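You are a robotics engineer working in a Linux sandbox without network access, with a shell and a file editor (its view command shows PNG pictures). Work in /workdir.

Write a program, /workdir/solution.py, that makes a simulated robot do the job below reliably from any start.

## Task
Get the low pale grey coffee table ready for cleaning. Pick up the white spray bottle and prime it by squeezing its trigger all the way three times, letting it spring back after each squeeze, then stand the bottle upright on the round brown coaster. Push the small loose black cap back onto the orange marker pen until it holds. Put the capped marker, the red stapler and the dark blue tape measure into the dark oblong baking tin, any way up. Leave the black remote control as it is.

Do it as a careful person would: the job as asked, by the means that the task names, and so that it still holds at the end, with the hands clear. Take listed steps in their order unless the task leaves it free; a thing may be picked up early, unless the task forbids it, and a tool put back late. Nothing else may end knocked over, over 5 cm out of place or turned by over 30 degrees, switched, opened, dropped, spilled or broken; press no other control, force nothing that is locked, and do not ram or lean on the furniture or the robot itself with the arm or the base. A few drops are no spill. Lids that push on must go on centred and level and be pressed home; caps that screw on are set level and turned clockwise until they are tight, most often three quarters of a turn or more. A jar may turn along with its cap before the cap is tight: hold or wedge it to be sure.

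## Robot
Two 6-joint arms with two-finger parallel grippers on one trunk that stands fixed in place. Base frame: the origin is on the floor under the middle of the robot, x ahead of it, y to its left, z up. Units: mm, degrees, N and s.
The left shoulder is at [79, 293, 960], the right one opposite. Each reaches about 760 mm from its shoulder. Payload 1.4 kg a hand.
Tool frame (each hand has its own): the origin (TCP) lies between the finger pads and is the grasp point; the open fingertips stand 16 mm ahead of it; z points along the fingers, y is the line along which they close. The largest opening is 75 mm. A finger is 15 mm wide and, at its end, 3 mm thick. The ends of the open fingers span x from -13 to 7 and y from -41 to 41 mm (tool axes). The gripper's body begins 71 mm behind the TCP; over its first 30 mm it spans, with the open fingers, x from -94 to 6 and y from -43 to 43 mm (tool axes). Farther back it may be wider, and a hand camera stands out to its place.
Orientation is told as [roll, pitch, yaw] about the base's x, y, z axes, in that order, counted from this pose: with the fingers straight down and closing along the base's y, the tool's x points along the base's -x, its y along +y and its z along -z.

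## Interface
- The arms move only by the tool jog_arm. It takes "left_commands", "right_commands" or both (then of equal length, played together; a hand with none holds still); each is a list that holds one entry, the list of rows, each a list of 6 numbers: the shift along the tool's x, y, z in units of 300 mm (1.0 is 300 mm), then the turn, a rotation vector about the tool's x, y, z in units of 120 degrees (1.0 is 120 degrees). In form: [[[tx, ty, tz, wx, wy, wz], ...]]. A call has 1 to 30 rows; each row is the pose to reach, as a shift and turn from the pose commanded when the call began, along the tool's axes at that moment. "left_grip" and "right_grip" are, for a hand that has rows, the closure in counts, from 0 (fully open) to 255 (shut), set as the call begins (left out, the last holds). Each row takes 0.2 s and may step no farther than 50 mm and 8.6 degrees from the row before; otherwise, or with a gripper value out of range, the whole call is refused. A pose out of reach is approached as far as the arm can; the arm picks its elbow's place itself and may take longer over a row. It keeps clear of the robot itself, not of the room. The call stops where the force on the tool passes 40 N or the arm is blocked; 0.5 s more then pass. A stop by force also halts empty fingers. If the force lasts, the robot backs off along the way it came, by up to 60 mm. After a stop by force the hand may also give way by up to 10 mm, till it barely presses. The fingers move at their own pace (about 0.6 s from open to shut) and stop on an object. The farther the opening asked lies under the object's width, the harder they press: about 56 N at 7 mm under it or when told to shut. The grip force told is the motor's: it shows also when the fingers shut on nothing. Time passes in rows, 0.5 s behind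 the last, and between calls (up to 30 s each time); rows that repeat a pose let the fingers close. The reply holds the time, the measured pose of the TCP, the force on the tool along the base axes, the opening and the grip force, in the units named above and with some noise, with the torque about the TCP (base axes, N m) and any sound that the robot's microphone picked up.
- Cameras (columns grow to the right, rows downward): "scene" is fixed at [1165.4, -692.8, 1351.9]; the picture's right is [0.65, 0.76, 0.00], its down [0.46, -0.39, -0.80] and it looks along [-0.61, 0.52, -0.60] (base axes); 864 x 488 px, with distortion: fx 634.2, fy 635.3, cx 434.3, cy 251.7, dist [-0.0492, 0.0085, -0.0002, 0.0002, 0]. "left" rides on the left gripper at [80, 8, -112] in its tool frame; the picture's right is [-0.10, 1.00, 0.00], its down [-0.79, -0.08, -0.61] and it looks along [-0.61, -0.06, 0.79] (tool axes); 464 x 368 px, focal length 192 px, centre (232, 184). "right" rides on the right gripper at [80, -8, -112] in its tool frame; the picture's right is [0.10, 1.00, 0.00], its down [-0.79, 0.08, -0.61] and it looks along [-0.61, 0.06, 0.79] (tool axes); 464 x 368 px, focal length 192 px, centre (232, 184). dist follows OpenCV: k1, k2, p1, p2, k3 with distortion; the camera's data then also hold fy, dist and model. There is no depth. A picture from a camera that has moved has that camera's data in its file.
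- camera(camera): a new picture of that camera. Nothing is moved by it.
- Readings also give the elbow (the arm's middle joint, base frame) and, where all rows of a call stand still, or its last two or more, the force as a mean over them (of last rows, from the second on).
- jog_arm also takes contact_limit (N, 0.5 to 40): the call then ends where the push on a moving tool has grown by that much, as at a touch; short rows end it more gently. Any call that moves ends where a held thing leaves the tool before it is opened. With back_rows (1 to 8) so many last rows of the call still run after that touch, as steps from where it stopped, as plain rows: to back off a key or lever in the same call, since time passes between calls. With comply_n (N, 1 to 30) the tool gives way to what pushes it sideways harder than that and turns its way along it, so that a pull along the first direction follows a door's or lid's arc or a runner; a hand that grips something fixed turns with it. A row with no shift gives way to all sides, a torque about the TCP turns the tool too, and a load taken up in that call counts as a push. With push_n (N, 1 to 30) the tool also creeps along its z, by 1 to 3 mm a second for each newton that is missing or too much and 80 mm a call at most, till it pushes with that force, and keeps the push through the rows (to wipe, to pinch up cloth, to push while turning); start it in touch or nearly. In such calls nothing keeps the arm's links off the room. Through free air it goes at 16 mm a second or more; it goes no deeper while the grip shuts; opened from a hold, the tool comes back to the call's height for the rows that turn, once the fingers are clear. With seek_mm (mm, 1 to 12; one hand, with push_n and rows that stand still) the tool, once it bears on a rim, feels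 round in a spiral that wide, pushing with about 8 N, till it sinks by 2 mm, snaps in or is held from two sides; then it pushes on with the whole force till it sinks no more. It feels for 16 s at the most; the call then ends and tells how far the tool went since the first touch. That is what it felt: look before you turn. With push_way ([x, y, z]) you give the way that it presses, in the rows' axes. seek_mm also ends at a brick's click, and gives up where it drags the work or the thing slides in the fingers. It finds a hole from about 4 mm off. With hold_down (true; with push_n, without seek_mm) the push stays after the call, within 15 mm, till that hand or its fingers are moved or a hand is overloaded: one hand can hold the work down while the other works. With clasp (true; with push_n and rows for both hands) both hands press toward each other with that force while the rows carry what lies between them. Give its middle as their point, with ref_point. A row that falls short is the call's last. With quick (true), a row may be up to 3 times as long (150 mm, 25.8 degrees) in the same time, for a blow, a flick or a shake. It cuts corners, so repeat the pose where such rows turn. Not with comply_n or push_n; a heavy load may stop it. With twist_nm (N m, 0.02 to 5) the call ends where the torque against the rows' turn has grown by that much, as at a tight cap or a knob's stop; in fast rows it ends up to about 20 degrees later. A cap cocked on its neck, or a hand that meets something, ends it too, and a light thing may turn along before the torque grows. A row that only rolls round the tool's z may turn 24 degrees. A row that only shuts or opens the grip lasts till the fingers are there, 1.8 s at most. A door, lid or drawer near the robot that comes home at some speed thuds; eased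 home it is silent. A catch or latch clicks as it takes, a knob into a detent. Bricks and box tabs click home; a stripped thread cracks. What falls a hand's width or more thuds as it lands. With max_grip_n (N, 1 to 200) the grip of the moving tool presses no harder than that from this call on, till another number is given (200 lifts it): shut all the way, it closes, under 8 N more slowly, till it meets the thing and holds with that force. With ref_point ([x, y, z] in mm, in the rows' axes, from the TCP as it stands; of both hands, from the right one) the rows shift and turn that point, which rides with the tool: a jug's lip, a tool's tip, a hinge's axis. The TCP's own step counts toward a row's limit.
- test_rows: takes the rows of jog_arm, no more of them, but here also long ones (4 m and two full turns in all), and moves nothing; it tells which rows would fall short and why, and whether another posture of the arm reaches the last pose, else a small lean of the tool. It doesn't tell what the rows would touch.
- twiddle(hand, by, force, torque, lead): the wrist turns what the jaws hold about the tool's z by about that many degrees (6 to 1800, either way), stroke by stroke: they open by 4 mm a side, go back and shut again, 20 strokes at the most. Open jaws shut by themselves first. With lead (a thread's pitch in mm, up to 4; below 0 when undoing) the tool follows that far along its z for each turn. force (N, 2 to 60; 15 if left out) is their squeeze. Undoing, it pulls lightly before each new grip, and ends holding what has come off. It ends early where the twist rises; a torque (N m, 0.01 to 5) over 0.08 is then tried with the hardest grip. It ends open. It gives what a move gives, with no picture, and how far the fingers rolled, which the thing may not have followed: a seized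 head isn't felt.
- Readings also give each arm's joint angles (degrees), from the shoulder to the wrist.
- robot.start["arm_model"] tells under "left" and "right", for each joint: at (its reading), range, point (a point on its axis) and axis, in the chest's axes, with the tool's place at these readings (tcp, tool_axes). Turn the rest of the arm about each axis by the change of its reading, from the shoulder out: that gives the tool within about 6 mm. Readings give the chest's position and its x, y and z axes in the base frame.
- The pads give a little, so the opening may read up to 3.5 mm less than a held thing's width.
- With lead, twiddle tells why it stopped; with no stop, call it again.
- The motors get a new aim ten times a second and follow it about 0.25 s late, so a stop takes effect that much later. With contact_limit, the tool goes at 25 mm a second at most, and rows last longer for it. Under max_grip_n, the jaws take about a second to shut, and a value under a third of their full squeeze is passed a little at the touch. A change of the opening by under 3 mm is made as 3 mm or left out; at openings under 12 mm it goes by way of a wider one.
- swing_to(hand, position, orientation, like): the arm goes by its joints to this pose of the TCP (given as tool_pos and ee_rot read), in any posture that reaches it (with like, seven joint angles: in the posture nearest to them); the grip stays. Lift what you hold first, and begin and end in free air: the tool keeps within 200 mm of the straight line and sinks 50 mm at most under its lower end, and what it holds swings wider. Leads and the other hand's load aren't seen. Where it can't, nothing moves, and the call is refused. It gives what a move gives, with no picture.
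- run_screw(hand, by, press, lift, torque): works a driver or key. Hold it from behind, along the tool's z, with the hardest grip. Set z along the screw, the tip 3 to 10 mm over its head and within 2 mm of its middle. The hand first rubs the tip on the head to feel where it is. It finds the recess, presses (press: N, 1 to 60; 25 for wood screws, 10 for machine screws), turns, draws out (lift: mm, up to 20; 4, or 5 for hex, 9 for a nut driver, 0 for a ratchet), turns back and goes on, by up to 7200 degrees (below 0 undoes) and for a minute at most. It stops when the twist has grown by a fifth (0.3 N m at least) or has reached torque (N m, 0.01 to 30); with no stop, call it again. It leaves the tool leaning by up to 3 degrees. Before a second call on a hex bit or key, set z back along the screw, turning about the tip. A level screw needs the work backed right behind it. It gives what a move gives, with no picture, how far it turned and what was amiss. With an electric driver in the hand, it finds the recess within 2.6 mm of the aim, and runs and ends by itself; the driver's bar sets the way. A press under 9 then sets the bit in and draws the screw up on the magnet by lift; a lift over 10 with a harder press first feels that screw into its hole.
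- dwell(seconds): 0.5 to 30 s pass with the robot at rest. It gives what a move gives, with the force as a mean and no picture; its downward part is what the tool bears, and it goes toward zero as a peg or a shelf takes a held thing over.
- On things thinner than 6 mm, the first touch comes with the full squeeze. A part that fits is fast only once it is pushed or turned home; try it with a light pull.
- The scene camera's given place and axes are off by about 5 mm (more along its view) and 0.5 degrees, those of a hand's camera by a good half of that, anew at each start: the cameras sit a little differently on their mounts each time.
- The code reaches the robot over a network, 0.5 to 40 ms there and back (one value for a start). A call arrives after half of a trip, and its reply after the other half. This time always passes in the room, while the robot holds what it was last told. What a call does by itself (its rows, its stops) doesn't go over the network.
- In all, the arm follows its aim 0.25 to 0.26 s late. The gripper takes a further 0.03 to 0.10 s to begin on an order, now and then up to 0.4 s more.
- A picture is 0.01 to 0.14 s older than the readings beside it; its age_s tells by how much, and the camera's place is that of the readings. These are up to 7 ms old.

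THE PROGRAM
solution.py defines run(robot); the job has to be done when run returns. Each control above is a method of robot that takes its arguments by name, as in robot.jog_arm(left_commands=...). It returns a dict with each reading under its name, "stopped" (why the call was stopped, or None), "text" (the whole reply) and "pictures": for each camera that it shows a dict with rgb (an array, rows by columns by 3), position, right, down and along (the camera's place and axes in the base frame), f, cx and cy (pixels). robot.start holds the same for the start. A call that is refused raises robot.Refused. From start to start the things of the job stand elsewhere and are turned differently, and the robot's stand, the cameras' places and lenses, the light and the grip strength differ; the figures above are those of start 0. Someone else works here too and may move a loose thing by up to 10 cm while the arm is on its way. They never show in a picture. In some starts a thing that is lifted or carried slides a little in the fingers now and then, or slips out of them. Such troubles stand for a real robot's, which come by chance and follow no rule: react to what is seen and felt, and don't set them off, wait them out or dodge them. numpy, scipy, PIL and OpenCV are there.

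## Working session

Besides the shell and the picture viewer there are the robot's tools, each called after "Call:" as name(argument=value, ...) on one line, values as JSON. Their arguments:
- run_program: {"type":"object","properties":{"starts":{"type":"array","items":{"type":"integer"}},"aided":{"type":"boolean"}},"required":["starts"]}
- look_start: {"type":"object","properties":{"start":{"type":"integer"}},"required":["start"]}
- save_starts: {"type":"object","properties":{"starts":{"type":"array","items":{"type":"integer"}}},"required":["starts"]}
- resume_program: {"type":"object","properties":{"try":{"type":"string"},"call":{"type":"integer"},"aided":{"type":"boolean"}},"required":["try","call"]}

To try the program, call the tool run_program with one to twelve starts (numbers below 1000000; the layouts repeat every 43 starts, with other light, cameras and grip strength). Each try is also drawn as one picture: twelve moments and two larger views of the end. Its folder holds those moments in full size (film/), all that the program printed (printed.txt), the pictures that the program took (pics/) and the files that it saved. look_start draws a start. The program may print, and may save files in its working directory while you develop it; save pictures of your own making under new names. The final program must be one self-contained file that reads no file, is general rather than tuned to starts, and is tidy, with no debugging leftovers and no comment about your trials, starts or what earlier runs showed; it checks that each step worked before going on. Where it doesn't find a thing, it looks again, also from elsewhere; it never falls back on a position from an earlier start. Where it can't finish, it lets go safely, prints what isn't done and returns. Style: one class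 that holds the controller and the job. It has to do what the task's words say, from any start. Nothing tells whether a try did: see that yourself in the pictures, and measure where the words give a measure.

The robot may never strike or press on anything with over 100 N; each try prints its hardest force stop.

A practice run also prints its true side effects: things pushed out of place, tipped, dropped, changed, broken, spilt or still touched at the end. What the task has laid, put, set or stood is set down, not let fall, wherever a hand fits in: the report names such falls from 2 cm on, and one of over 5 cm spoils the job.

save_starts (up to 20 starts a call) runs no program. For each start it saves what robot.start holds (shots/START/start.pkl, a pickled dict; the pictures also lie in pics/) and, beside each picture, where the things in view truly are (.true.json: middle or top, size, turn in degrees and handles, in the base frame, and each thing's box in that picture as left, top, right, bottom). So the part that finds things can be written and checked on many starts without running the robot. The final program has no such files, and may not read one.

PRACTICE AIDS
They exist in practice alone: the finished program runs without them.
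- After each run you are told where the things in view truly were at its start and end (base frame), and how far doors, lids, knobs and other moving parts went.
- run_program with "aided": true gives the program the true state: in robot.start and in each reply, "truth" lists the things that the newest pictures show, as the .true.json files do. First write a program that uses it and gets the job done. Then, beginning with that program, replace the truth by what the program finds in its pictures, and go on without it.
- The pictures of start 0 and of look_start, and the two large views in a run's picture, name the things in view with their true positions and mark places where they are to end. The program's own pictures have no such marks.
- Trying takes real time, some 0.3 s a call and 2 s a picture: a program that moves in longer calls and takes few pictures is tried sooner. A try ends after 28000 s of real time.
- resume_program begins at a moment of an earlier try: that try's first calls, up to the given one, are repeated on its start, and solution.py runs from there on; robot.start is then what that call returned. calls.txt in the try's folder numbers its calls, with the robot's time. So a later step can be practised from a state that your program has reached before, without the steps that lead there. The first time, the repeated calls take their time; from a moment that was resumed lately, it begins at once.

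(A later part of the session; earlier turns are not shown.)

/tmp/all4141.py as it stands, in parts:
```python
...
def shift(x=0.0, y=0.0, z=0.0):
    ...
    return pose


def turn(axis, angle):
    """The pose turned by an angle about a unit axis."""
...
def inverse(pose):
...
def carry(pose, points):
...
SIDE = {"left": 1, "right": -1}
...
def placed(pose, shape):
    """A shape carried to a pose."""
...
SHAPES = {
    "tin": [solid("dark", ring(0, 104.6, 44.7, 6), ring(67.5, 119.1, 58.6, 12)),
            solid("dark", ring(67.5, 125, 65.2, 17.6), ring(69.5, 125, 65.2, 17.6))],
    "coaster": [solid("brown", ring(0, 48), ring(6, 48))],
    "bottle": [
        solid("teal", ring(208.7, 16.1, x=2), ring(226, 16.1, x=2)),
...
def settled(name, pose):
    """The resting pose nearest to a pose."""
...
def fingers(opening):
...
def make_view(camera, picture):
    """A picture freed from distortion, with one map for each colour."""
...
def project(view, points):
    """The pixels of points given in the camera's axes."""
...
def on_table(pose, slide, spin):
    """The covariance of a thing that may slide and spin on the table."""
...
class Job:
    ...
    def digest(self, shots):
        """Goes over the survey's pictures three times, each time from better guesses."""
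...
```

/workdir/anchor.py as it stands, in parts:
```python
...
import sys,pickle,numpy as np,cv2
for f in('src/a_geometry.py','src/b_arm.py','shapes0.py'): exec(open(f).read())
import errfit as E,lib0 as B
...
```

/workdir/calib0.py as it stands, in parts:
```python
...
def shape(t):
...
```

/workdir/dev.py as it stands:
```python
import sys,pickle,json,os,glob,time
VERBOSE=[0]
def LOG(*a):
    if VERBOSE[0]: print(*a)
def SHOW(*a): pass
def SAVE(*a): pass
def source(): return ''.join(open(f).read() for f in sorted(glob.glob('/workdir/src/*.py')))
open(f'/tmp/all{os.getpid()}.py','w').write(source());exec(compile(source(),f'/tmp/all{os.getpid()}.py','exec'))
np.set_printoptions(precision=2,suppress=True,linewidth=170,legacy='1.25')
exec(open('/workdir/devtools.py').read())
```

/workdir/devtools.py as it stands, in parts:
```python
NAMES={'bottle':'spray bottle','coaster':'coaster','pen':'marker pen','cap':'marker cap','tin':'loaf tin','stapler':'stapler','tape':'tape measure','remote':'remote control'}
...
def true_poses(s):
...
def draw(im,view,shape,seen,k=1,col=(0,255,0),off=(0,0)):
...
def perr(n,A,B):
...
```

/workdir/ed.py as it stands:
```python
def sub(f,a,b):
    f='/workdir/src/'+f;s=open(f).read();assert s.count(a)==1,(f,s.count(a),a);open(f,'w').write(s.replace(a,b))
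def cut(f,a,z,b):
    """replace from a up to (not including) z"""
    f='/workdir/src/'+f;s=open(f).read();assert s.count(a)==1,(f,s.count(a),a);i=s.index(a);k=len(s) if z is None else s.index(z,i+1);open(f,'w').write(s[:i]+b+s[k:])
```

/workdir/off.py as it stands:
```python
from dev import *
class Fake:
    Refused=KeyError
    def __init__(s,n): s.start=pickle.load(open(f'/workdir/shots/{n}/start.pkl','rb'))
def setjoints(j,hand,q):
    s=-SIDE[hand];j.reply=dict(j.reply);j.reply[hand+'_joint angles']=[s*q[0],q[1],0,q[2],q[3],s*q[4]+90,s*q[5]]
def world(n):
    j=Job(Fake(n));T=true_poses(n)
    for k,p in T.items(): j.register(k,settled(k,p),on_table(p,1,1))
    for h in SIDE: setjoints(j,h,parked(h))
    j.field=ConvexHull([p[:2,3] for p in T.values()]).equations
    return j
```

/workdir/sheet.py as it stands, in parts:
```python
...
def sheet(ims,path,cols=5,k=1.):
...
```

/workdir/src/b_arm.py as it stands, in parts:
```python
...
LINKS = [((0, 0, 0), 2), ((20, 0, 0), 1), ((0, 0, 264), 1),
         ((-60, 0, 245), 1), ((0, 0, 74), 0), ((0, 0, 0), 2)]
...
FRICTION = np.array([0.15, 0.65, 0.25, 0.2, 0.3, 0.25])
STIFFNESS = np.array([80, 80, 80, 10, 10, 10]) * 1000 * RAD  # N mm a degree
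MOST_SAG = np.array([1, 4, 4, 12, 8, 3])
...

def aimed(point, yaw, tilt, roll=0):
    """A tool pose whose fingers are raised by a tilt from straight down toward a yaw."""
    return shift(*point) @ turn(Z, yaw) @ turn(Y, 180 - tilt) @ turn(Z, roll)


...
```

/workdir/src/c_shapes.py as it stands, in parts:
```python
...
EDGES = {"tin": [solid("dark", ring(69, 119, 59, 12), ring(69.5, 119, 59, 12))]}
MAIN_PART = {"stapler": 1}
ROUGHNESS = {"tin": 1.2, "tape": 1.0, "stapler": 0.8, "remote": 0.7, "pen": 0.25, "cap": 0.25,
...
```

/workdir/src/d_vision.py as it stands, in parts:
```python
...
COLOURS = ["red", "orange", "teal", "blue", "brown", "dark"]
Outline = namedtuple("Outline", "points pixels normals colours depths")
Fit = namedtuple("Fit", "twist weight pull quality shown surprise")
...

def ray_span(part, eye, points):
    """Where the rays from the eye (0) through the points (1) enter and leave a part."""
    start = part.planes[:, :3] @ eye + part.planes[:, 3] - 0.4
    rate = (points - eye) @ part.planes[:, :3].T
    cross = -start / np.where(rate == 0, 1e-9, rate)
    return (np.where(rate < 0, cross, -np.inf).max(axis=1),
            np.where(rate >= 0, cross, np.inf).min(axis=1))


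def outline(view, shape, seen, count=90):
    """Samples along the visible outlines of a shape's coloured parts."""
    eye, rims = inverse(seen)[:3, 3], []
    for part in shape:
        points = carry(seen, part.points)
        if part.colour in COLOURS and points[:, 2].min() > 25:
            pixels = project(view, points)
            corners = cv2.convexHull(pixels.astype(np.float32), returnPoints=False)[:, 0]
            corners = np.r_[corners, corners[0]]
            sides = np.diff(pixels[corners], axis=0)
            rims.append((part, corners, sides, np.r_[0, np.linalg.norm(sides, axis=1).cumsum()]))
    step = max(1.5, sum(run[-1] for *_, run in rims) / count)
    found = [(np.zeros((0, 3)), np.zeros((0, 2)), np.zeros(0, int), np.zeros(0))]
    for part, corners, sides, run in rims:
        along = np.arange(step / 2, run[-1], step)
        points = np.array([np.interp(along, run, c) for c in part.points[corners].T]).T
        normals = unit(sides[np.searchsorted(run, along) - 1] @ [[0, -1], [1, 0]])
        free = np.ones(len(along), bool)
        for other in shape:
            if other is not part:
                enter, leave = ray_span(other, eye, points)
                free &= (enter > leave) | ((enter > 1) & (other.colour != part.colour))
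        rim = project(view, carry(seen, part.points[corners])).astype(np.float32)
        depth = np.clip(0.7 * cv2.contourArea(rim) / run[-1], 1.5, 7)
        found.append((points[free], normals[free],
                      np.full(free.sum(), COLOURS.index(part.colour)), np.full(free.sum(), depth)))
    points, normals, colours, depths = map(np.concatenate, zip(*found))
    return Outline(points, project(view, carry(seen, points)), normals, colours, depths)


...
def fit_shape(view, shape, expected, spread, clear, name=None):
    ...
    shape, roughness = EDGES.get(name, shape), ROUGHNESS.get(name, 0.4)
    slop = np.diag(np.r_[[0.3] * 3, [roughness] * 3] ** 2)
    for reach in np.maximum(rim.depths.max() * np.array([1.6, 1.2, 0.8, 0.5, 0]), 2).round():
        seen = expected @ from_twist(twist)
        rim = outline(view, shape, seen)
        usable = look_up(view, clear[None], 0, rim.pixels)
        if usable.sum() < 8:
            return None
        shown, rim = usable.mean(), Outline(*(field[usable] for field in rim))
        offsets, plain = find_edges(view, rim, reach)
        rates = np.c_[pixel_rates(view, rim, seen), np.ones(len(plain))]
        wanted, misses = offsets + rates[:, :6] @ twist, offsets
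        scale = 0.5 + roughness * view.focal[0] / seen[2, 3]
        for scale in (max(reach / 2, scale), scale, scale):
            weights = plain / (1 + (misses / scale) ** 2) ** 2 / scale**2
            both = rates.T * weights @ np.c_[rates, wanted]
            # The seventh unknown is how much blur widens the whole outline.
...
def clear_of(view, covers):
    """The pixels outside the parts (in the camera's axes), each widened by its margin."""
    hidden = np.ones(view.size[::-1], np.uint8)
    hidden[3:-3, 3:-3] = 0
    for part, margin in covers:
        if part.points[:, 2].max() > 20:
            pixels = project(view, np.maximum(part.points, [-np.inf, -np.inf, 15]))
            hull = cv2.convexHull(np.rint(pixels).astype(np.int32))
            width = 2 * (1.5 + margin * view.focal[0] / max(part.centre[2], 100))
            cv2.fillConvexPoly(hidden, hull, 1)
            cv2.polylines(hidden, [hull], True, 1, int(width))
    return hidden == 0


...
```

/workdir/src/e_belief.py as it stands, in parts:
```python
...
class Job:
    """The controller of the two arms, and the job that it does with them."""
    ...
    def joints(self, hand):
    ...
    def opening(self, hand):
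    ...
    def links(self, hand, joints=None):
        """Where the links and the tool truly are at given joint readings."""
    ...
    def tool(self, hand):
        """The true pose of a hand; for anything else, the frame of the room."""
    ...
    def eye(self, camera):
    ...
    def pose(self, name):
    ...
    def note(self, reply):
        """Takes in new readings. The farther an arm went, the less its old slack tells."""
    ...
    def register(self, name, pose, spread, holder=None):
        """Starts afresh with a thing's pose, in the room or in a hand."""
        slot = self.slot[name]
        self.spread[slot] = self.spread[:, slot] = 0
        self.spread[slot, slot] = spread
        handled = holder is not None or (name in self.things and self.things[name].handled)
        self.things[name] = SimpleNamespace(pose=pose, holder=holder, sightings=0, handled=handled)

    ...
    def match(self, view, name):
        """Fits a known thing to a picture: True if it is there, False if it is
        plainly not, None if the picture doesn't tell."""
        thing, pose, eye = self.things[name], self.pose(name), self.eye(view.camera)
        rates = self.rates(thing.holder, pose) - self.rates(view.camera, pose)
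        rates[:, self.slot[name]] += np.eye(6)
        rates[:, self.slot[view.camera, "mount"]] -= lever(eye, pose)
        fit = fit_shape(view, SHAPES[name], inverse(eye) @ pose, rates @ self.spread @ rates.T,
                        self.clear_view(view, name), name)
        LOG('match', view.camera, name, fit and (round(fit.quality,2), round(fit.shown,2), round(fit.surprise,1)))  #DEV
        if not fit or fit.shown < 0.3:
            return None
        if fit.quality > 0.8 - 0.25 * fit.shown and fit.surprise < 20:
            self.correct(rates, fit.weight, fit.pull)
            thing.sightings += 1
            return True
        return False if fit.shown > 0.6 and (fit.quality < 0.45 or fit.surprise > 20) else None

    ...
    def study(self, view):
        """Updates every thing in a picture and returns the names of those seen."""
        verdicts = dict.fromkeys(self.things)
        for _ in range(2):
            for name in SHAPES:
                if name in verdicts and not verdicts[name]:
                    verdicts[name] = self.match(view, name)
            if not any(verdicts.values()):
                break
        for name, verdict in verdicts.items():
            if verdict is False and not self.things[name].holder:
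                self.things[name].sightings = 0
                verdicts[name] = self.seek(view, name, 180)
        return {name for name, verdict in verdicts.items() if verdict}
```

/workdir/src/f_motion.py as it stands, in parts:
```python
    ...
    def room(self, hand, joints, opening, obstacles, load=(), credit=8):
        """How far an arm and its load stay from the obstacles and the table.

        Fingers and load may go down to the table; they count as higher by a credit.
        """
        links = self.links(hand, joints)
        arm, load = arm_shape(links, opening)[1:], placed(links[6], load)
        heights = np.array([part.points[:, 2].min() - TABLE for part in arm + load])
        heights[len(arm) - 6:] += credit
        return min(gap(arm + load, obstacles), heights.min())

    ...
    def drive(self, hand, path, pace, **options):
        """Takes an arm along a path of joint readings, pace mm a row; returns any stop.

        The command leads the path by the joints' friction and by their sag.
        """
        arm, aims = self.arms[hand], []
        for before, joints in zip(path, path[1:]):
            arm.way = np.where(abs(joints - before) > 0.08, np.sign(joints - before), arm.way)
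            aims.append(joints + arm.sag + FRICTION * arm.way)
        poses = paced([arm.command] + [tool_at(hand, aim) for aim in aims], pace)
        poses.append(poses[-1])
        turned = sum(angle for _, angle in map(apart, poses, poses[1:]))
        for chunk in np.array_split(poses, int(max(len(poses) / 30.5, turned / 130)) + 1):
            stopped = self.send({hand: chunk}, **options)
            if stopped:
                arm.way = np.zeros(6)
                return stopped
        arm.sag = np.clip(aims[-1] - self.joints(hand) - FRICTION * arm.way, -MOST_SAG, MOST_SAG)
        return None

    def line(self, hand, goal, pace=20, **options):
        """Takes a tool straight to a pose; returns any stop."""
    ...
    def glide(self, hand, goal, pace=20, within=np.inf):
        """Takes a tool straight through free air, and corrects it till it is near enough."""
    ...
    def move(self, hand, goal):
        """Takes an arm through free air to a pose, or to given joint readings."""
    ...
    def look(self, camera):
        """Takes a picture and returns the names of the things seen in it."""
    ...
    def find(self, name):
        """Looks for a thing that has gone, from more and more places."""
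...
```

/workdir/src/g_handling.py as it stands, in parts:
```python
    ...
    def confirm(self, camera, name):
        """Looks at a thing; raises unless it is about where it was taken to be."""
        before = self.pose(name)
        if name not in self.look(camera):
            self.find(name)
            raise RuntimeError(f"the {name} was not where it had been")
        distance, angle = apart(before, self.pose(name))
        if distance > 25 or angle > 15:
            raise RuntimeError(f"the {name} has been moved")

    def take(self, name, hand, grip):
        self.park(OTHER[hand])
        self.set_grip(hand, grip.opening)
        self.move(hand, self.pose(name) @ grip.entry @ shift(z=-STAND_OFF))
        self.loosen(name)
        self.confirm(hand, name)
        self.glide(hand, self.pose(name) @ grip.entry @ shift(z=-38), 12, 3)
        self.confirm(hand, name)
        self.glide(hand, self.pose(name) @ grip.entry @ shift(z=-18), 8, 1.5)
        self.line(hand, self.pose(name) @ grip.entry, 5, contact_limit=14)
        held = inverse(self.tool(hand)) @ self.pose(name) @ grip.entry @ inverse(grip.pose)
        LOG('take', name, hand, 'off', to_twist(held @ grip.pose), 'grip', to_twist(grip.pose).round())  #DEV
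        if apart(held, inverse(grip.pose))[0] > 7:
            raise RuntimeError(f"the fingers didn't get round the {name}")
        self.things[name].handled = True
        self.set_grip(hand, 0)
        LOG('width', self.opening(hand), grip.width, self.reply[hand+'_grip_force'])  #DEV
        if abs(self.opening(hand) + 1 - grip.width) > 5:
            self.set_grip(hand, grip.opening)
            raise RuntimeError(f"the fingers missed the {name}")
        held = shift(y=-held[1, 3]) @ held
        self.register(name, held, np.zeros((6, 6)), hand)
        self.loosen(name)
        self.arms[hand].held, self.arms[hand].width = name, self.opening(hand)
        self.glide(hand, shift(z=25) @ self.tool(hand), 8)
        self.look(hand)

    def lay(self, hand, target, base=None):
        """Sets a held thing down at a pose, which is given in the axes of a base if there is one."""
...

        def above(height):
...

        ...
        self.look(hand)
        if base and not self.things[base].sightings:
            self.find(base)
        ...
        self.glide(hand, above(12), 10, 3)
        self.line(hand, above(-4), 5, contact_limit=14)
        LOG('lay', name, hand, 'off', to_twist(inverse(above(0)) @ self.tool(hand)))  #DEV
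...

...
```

View /workdir/v/o.jpg

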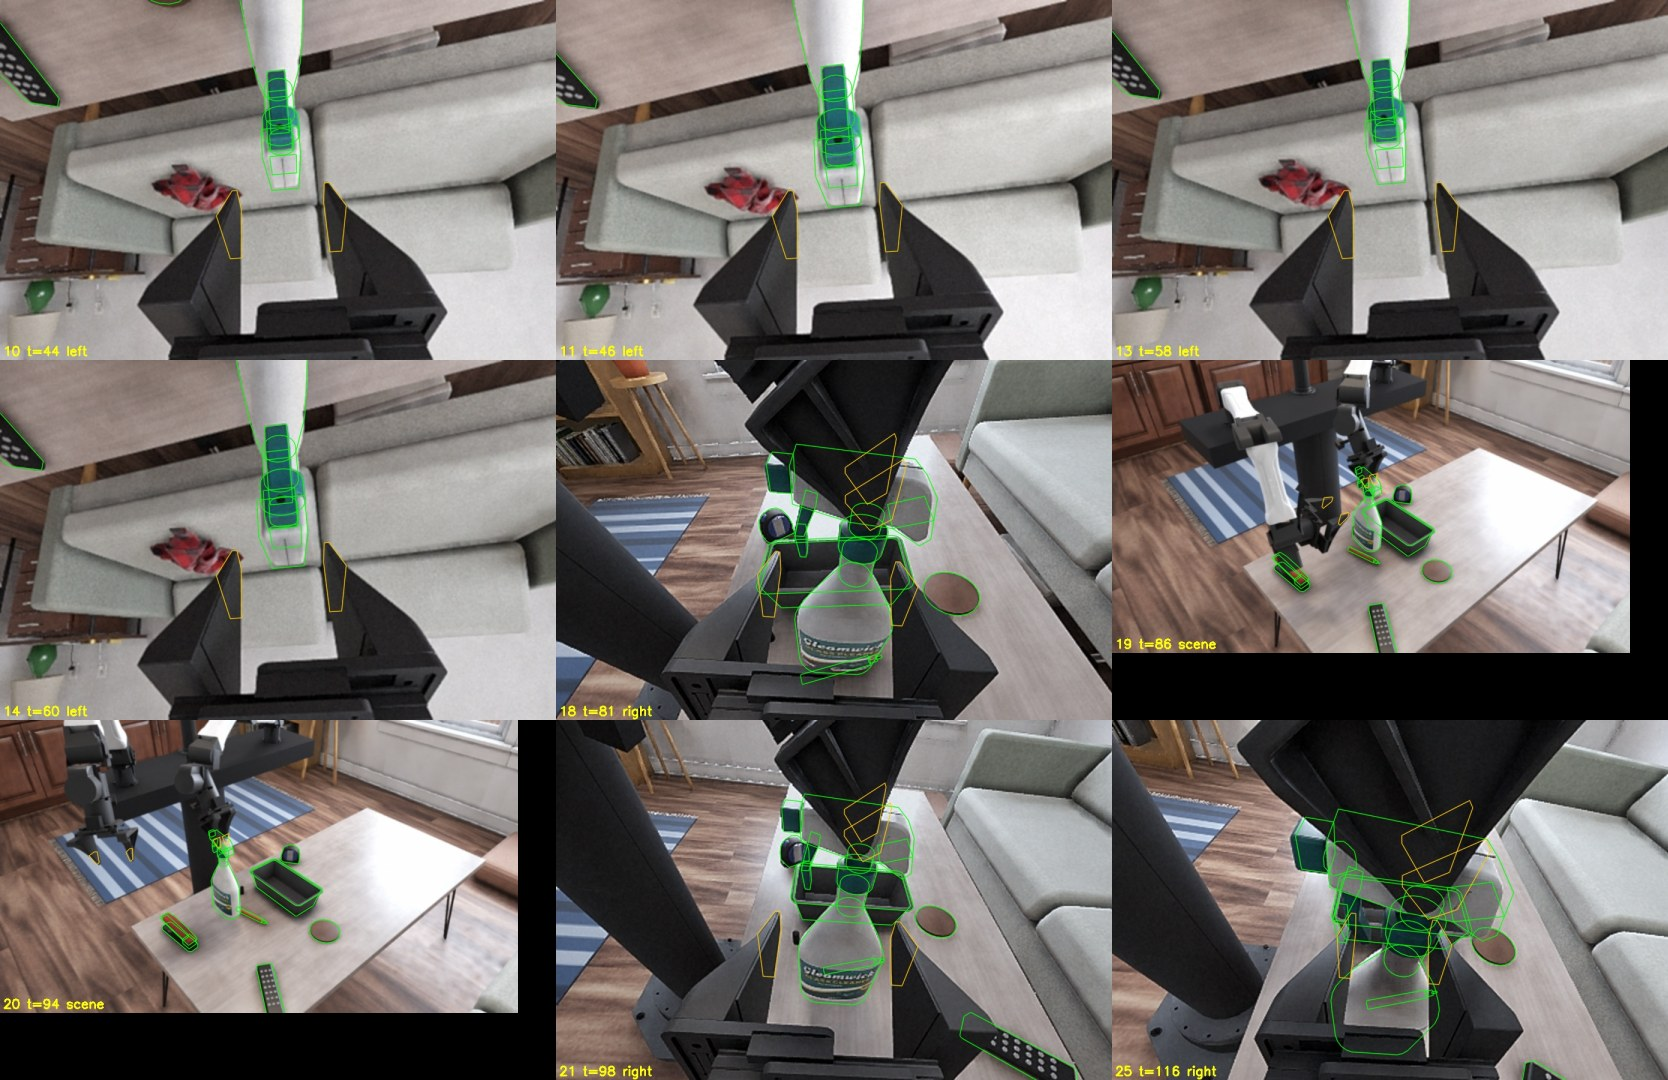

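```bash
cd /workdir; cat > hooks.py <<'E'
import pickle,json,os,sys,time,traceback,copy
_log=[];_n=[0];JOB=[None];_state=[None]
def LOG(*a):
    j=JOB[0]
    with open('log.txt','a') as f: print('%6.1f'%(j.reply['t'] if j else 0),*a,file=f)
def SAVE(n,o):
    pickle.dump([(r,{k:(v.astype(np.uint8) if k=='rgb' else v) for k,v in vars(w).items() if k in('camera',)},w.raw) for r,w in o] if n=='shots' else o,open(n+'.pkl','wb'))
def STATE(j): return copy.deepcopy({k:v for k,v in vars(j).items() if k not in('robot',)}|{'reply':{k:v for k,v in j.reply.items() if k!='pictures'}})
def SHOW(j,view,tag=''):
    _n[0]+=1;os.makedirs('ov',exist_ok=True);cv2.imwrite('ov/%03d.jpg'%_n[0],overlay(j,view,'%d t=%.0f %s %s'%(_n[0],j.reply['t'],view.camera,tag)));LOG('PIC',_n[0],view.camera)
    pickle.dump((_state[0],view.camera,{**view.raw,'rgb':cv2.imencode('.png',view.raw['rgb'])[1]}),open('ov/%03d.pkl'%_n[0],'wb'))
    tr={t['name']:t for t in view.truth or []}
    if tr: LOG('truth',{m:(tr[m]['centre'],tr[m].get('yaw'),tr[m].get('tilt')) for n,m in NAMES.items() if m in tr and n in j.things and j.things[n].holder})
def install():
    np.set_printoptions(precision=2,suppress=True,linewidth=200,legacy='1.25')
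    init=Job.__init__;study=Job.study
    def init2(s,robot): init(s,robot);JOB[0]=s
    Job.__init__=init2
    def study2(s,view,*a,**k): _state[0]=STATE(s);return study(s,view,*a,**k)
    Job.study=study2
    def picture(s,camera):
        r=s.robot.camera(camera=camera);v=make_view(camera,r['pictures'][camera]);v.raw=r['pictures'][camera];v.truth=r.get('truth');return v
    Job.picture=picture
E
cat >> devtools.py <<'E'
def overlay(j,view,text='',names=None,k=2):
    k=k if view.camera in SIDE else max(1,k//2);rgb=view.raw['rgb'] if view.camera in SIDE else view.rgb.astype(np.uint8)
    im=cv2.resize(rgb[:300 if view.camera in SIDE else 999,:,::-1].copy(),None,fx=k,fy=k,interpolation=cv2.INTER_CUBIC);back=inverse(j.eye(view.camera))
    for n in j.things if names is None else names: draw(im,view,[p for p in SHAPES[n] if p.colour or n!='bottle' or names is None],back@j.pose(n),k)
    for h in SIDE: draw(im,view,placed(j.tool(h),fingers(j.opening(h)))[::3],back,k,(0,200,255))
    cv2.putText(im,text,(5,im.shape[0]-8),0,.7,(0,255,255),2);return im
E
cat >> off.py <<'E'
def load(run,n):
    st,cam,raw=pickle.load(open(glob.glob(f'/workdir/runs/{run}*')[0]+'/ov/%03d.pkl'%n,'rb'));raw['rgb']=cv2.imdecode(raw['rgb'],1)
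    j=Job.__new__(Job);j.__dict__.update(st);v=make_view(cam,raw);v.raw=raw;return j,v
def shots(run):
    d=glob.glob(f'/workdir/runs/{run}*')[0];S=[]
    for r,c,raw in pickle.load(open(d+'/shots.pkl','rb')):
        v=make_view(c['camera'],raw);v.raw=raw;S.append((r,v))
    n=int(d.split('start')[-1]);return n,Job(Fake(n)),S
from sheet import sheet
E
cat > /tmp/t1.py <<'E'
import sys;sys.path.insert(0,'/workdir')
from off import *
n,j,S=shots('015_start2');j.digest(S);T=true_poses(n);print(j.error[j.slot['trunk']])
# bottle from the tin's frame
P=j.pose('tin')@inverse(settled('tin',T['tin']))
if P[0,0]<0: P=j.pose('tin')@turn(Z,180)@inverse(settled('tin',T['tin']))
j.register('bottle',P@T['bottle'],on_table(T['bottle'],3,2));ims=[]
for i in (1,2,3,6,7):
    j.note(S[i][0]);VERBOSE[0]=1;j.match(S[i][1],'bottle');VERBOSE[0]=0;v=S[i][1]
    c=project(v,carry(inverse(j.eye(v.camera))@j.pose('bottle'),[0,0,235])).astype(int)
    im=np.pad(overlay(j,v,'',['bottle'],4),((300,300),(300,300),(0,0)));ims.append(im[c[1]*4+100:c[1]*4+500,c[0]*4+100:c[0]*4+500])
    m=np.pad(cv2.resize((v.maps[2]*255).astype(np.uint8),None,fx=4,fy=4),300);ims.append(cv2.cvtColor(m[c[1]*4+100:c[1]*4+500,c[0]*4+100:c[0]*4+500],8))
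sheet(ims[::2]+ims[1::2],'v/o.jpg',5,.8)
E
python /tmp/t1.py
```

```text
[-0.43 -0.91 -0.28 -3.26 13.04 -6.34]
match left bottle (0.66, 0.75, 1.2)
match left bottle (0.9, 0.5, 0.5)
match left bottle (0.4, 0.86, 0.4)
match right bottle (0.79, 0.9, 0.1)
match right bottle (0.52, 1.0, 0.3)
```

View /workdir/v/o.jpg

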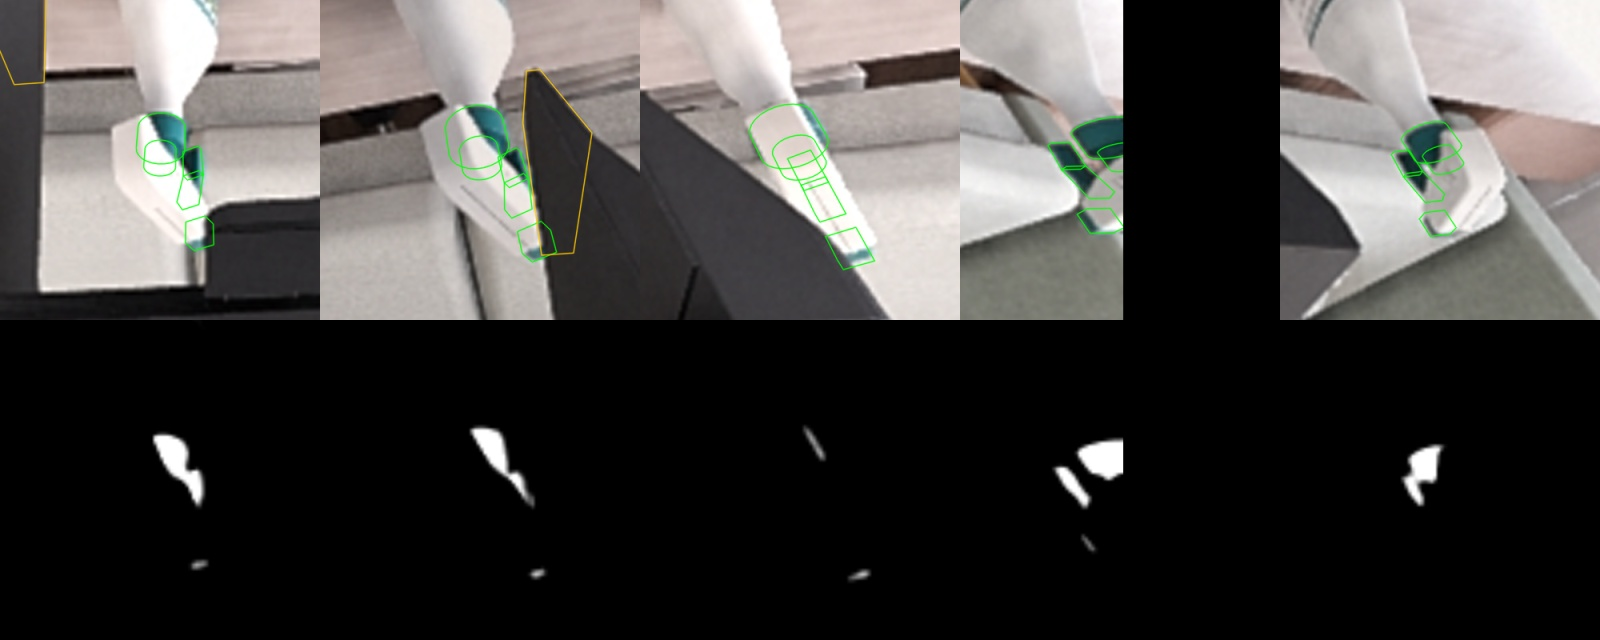

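```bash
cd /workdir; grep -E "PIC|match.*(tape|tin|stapler|coaster)|seek" runs/015_start0/log.txt | awk '$1>130' | cut -c1-100 | grep -v None | head -70; python ovs.py 015_start0 29 30 31 33 35 37 38 39 41 42 43 44  -c 4 -k 0.5
```

```text
 130.8 match scene tin (0.98, 1.0, 0.2)
 130.8 match scene coaster (0.89, 1.0, 0.0)
 130.8 match scene stapler (0.95, 1.0, 0.0)
 130.8 match scene tape (0.96, 0.97, 0.0)
 130.8 PIC 27 scene
 135.7 match scene tin (0.98, 0.96, 0.2)
 135.7 match scene coaster (1.0, 0.58, 0.0)
 135.7 match scene stapler (0.94, 1.0, 0.0)
 135.7 match scene tape (0.96, 0.96, 0.0)
 135.7 PIC 28 scene
 135.7 PIC 29 left
 147.2 PIC 30 left
 158.7 match right tin (0.78, 0.48, 3.6)
 158.7 match right stapler (0.81, 1.0, 0.2)
 158.7 match right coaster (1.0, 0.14, 0.1)
 158.7 PIC 31 right
 160.8 match right tin (0.65, 0.34, 0.4)
 160.8 match right stapler (0.79, 1.0, 0.8)
 160.8 match right tin (0.68, 0.33, 0.2)
 160.8 PIC 32 right
 168.7 match right tin (0.62, 0.31, 0.1)
 168.7 match right stapler (0.72, 0.84, 0.7)
 168.7 match right tin (0.64, 0.32, 0.1)
 168.7 PIC 33 right
 175.6 match scene tin (0.78, 0.72, 0.1)
 175.6 match scene coaster (1.0, 0.29, 0.0)
 175.6 match scene stapler (0.65, 0.67, 1.3)
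 175.6 match scene coaster (1.0, 0.37, 0.0)
 175.6 PIC 34 scene
 175.6 match right tin (0.55, 0.43, 0.3)
 175.6 PIC 35 right
 185.4 match right tin (0.89, 0.42, 1.6)
 185.4 PIC 36 right
 195.8 match left tape (0.53, 0.36, 2.9)
 195.8 PIC 37 left
 195.8 match scene tin (0.98, 0.94, 0.1)
 195.8 match scene coaster (1.0, 0.37, 0.0)
 195.8 match scene tape (0.96, 0.96, 0.0)
 195.8 PIC 38 scene
 198.8 match left tin (0.81, 0.21, 1.1)
 198.8 match left tape (0.61, 1.0, 1.1)
 198.8 match left tin (0.8, 0.22, 0.5)
 198.8 PIC 39 left
 200.7 match left tin (0.82, 0.26, 0.9)
 200.7 match left tape (0.8, 1.0, 0.7)
 200.7 match left tin (0.87, 0.26, 0.5)
 200.7 PIC 40 left
 207.2 match left tin (1.0, 0.14, 0.3)
 207.2 match left tape (0.79, 0.53, 0.3)
 207.2 match left tin (1.0, 0.14, 0.3)
 207.2 PIC 41 left
 214.1 match scene tin (0.99, 0.8, 0.1)
 214.1 match scene coaster (1.0, 0.38, 0.0)
 214.1 match scene tape (1.0, 0.24, 0.2)
 214.1 match scene tape (1.0, 0.24, 0.2)
 214.1 PIC 42 scene
 214.1 match left tin (0.38, 0.7, 2.3)
 214.1 match left tape (1.0, 0.13, 0.0)
 214.1 match left tin (0.91, 0.68, 1.1)
 214.1 match left tape (1.0, 0.13, 0.0)
 214.1 PIC 43 left
 226.8 match left tin (0.91, 0.66, 0.4)
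 226.8 PIC 44 left
```

View /workdir/v/o.jpg

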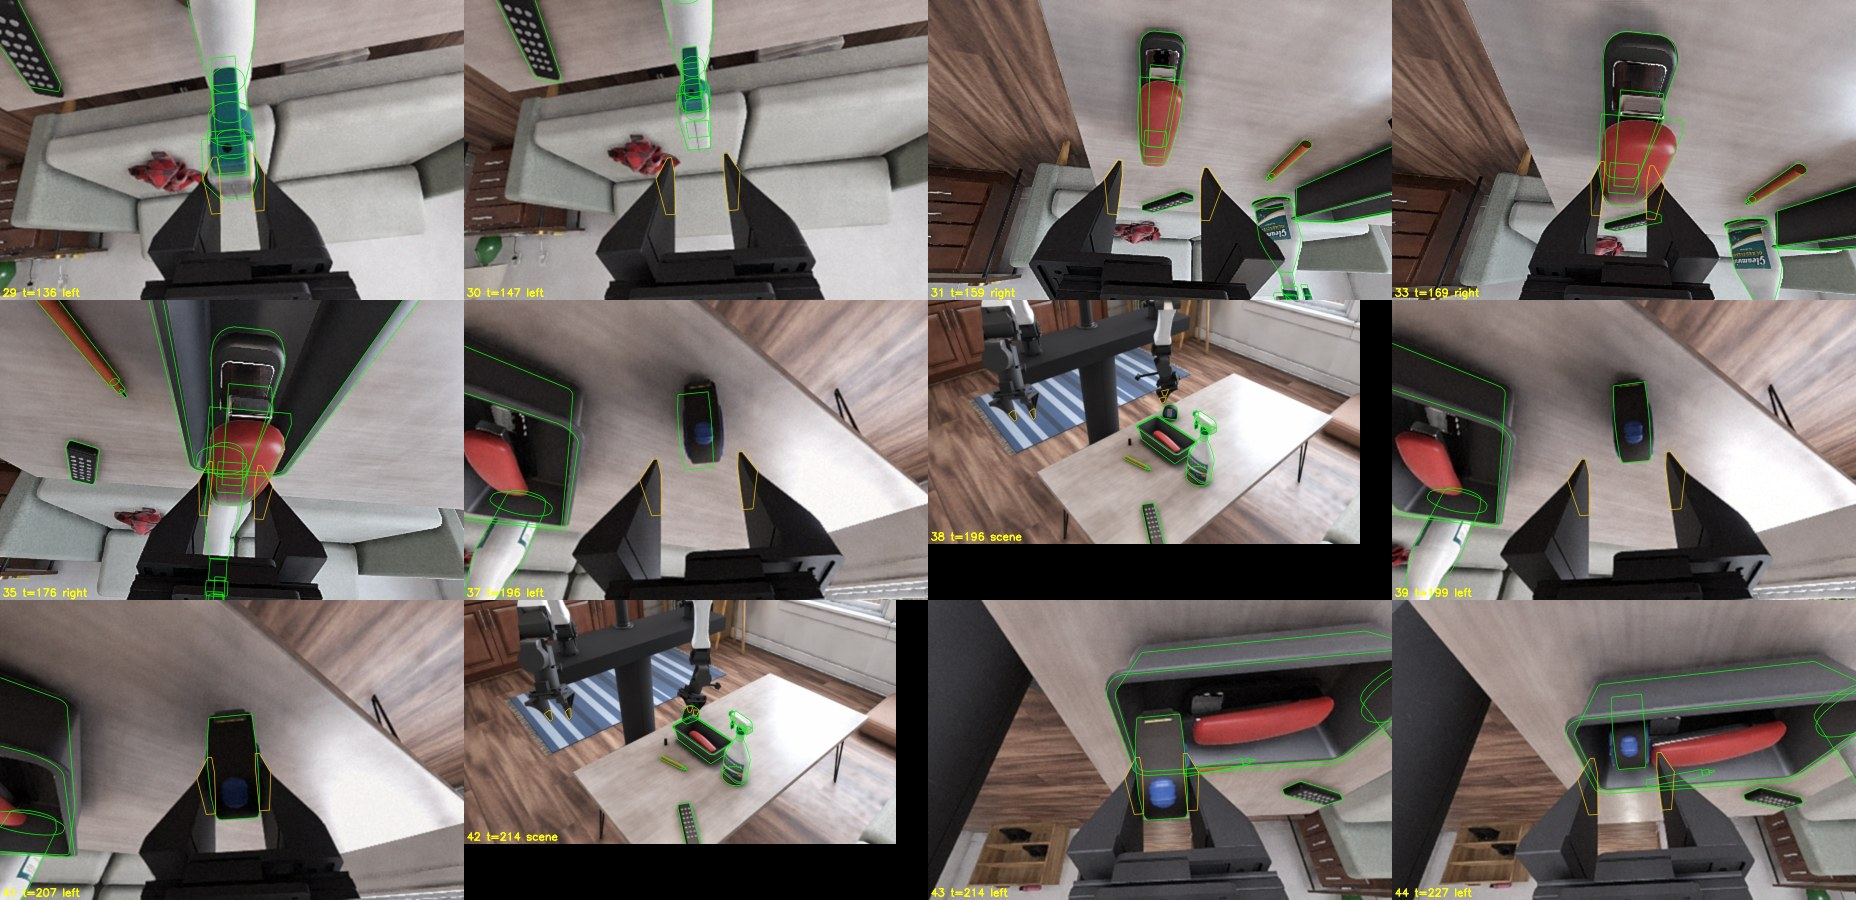

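```bash
cd /workdir; grep -h -A12 '"tape measure"' shots/0/pics/000_scene.true.json | tr -d '\n ' | cut -c1-200; echo; python - <<'E'
from ed import *
cut('d_vision.py','        if part.points[:, 2].max() > 20:','            width =','''        front, behind = part.points[part.points[:, 2] > 15], part.points[part.points[:, 2] <= 15]
        if len(front):
            share = (front[:, None, 2:] - 15) / (front[:, None, 2:] - behind[:, 2:])
            cuts = (front[:, None] + share * (behind - front[:, None])).reshape(-1, 3)
            hull = cv2.convexHull(np.rint(project(view, np.vstack([front, cuts]))).astype(np.int32))
''')
sub('d_vision.py','Outline = namedtuple("Outline", "points pixels normals colours depths")','Outline = namedtuple("Outline", "points pixels normals colours depths step")')
sub('d_vision.py','''        free = np.ones(len(along), bool)
        for other in shape:
            if other is not part:
                enter, leave = ray_span(other, eye, points)
                free &= (enter > leave) | ((enter > 1) & (other.colour != part.colour))
''','''        free = np.ones(len(along), bool)
        for other in shape:
            if other is not part:
                enter, leave = ray_span(other, eye, points, 0.4 if other.colour else 1.5)
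                free &= (enter > leave) | ((enter > 1) & (other.colour != part.colour))
''')
sub('d_vision.py','''def ray_span(part, eye, points):
    """Where the rays from the eye (0) through the points (1) enter and leave a part."""
    start = part.planes[:, :3] @ eye + part.planes[:, 3] - 0.4''','''def ray_span(part, eye, points, margin):
    """Where the rays from the eye (0) through the points (1) enter and leave a widened part."""
    start = part.planes[:, :3] @ eye + part.planes[:, 3] - margin''')
sub('d_vision.py','''    return Outline(points, project(view, carry(seen, points)), normals, colours, depths)''','''    share = len(points) * step / max(sum(run[-1] for *_, run in rims), 1)
    return Outline(points, project(view, carry(seen, points)), normals, colours, depths, share)''')
sub('d_vision.py','depths step"','depths share"')
sub('d_vision.py','''        shown, rim = usable.mean(), Outline(*(field[usable] for field in rim))''','''        shown = usable.mean() * min(rim.share / 0.6, 1) ** 2
        rim = Outline(*(field[usable] for field in rim[:-1]), rim.share)''')
sub('b_arm.py','def aimed','''def yielding(links, point, force):
    """How many degrees the soft joints give under a force at a point."""
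    return np.array([np.cross(point - link[:3, 3], force) @ link[:3, axis]
                     for link, (_, axis) in zip(links, LINKS)]) / STIFFNESS


def aimed''')
sub('f_motion.py','''        The command leads the path by the joints' friction and by their sag.
        """
        arm, aims = self.arms[hand], []
''','''        The command leads the path by the joints' friction, by the load and by
        the sag that was left after the last move.
        """
        arm, aims = self.arms[hand], []
''')
sub('f_motion.py','''            aims.append(joints + arm.sag + FRICTION * arm.way)
''','''            links = self.links(hand, joints)
            bearing = yielding(links, links[6, :3, 3], WEIGHTS.get(arm.held, 0) * Z)
            aims.append(joints + arm.sag + bearing + FRICTION * arm.way)
''')
sub('f_motion.py','''        arm.sag = np.clip(aims[-1] - self.joints(hand) - FRICTION * arm.way, -MOST_SAG, MOST_SAG)
''','''        print(json.dumps([hand,arm.held,*[x.tolist() for x in (path[0],path[-1],aims[-1],self.joints(hand),arm.way,yielding(links, links[6, :3, 3], Z))],self.reply['t']]),file=open('drive.txt','a'))  #DEV
        arm.sag = np.clip(arm.sag + path[-1] - self.joints(hand), -MOST_SAG, MOST_SAG)
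''')
sub('c_shapes.py','MAIN_PART =','WEIGHTS = {"bottle": 3.5, "stapler": 2, "tape": 1.2}  # N\nMAIN_PART =')
sub('g_handling.py','''        self.line(hand, self.pose(name) @ grip.entry, 5, contact_limit=14)''','''        self.line(hand, self.pose(name) @ grip.entry, 5)''')
sub('g_handling.py','''        self.line(hand, above(-4), 5, contact_limit=14)''','''        self.line(hand, above(-4), 4)''')
sub('g_handling.py','''        self.glide(hand, shift(z=25) @ self.tool(hand), 8)''','''        self.glide(hand, shift(z=25) @ self.tool(hand), 8, 10)''')
cut('g_handling.py','        before = self.pose(name)\n        if name not','        distance, angle','''        before = self.pose(name)
        if name not in self.look(camera):
            self.look("scene")
        if self.things[name].lost:
            self.find(name)
            raise RuntimeError(f"the {name} was not where it had been")
''')
sub('g_handling.py','if base and not self.things[base].sightings:','if base and self.things[base].lost:')
sub('e_belief.py','sightings=0, handled=handled)','sightings=0, handled=handled,\n                                            lost=False)')
sub('e_belief.py','''            thing.sightings += 1
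''','''            thing.sightings, thing.lost = thing.sightings + 1, False
''')
sub('e_belief.py','''                self.things[name].sightings = 0
''','''                self.things[name].lost = True
''')
E
cat > /tmp/t1.py <<'E'
import sys;sys.path.insert(0,'/workdir')
from off import *
for run in ('010_start0','010_start2','010_start3','010_start5','015_start2'):
    n,j,S=shots(run);T=true_poses(n);t=time.time();j.digest(S)
    print(run,' '.join('%s %d %d/%d'%(n,*perr(n,j.pose(n),T[n]),j.things[n].sightings) if n in j.things and n in T else n+' ?' for n in SHAPES),round(time.time()-t))
    o=[]
    for r,v in S:
        j.note(r)
        if 'bottle' in j.things:
            rim=outline(v,SHAPES['bottle'],inverse(j.eye(v.camera))@j.pose('bottle'));o.append((round(rim.share,2),j.match(v,'bottle')))
    print(o)
E
python /tmp/t1.py
```

```text
{"time_s":0.0,"things":[{"name":"spraybottle","centre":[669.0,140.0,587.0],"size":[111.0,58.0,270.0],"yaw":-7.0,"tilt":0,"foot_top_z":[452.0,722.0],"box":[571,207,633,348]},{"name":"spraybottletrigger

010_start0 tin 2 0/9 coaster 5 0/7 bottle 6 0/5 stapler 4 0/5 pen 4 -1/9 tape 2 0/4 remote 3 0/6 cap 4 0/3 marker ? 3
[(0.4, True), (0.37, None), (0.38, True), (0.27, None), (0.23, None), (0.58, True), (0.58, True), (0.54, True), (0.56, None)]
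010_start2 tin 10 1/6 coaster 15 0/9 bottle 15 1/2 stapler 12 0/9 pen 12 -1/8 tape 14 -178/6 remote 15 0/7 cap 10 0/4 marker ? 3
[(0.46, True), (0.3, None), (0.22, None), (0.12, None), (0.13, None), (0.32, None), (0.39, True), (0.24, None), (0.22, None)]
010_start3 tin 3 0/9 coaster 4 0/3 bottle ? stapler 4 0/9 pen 4 -2/9 tape 5 0/5 remote 4 0/3 cap ? marker ? 5
[]
010_start5 tin 7 0/7 coaster 5 0/9 bottle 3 0/7 stapler 3 0/4 pen 4 -2/6 tape 7 -173/4 remote ? cap 3 0/3 marker ? 4
[(0.38, True), (0.36, True), (0.37, True), (0.39, True), (0.38, None), (0.42, True), (0.42, True), (0.41, True), (0.4, None)]
015_start2 tin 9 0/7 coaster 15 0/9 bottle 15 1/2 stapler 13 0/9 pen 13 -1/9 tape 14 1/7 remote 15 0/7 cap 12 0/6 marker ? 3
[(0.44, True), (0.29, None), (0.23, None), (0.11, None), (0.14, None), (0.32, None), (0.39, True), (0.23, None), (0.22, None)]
```

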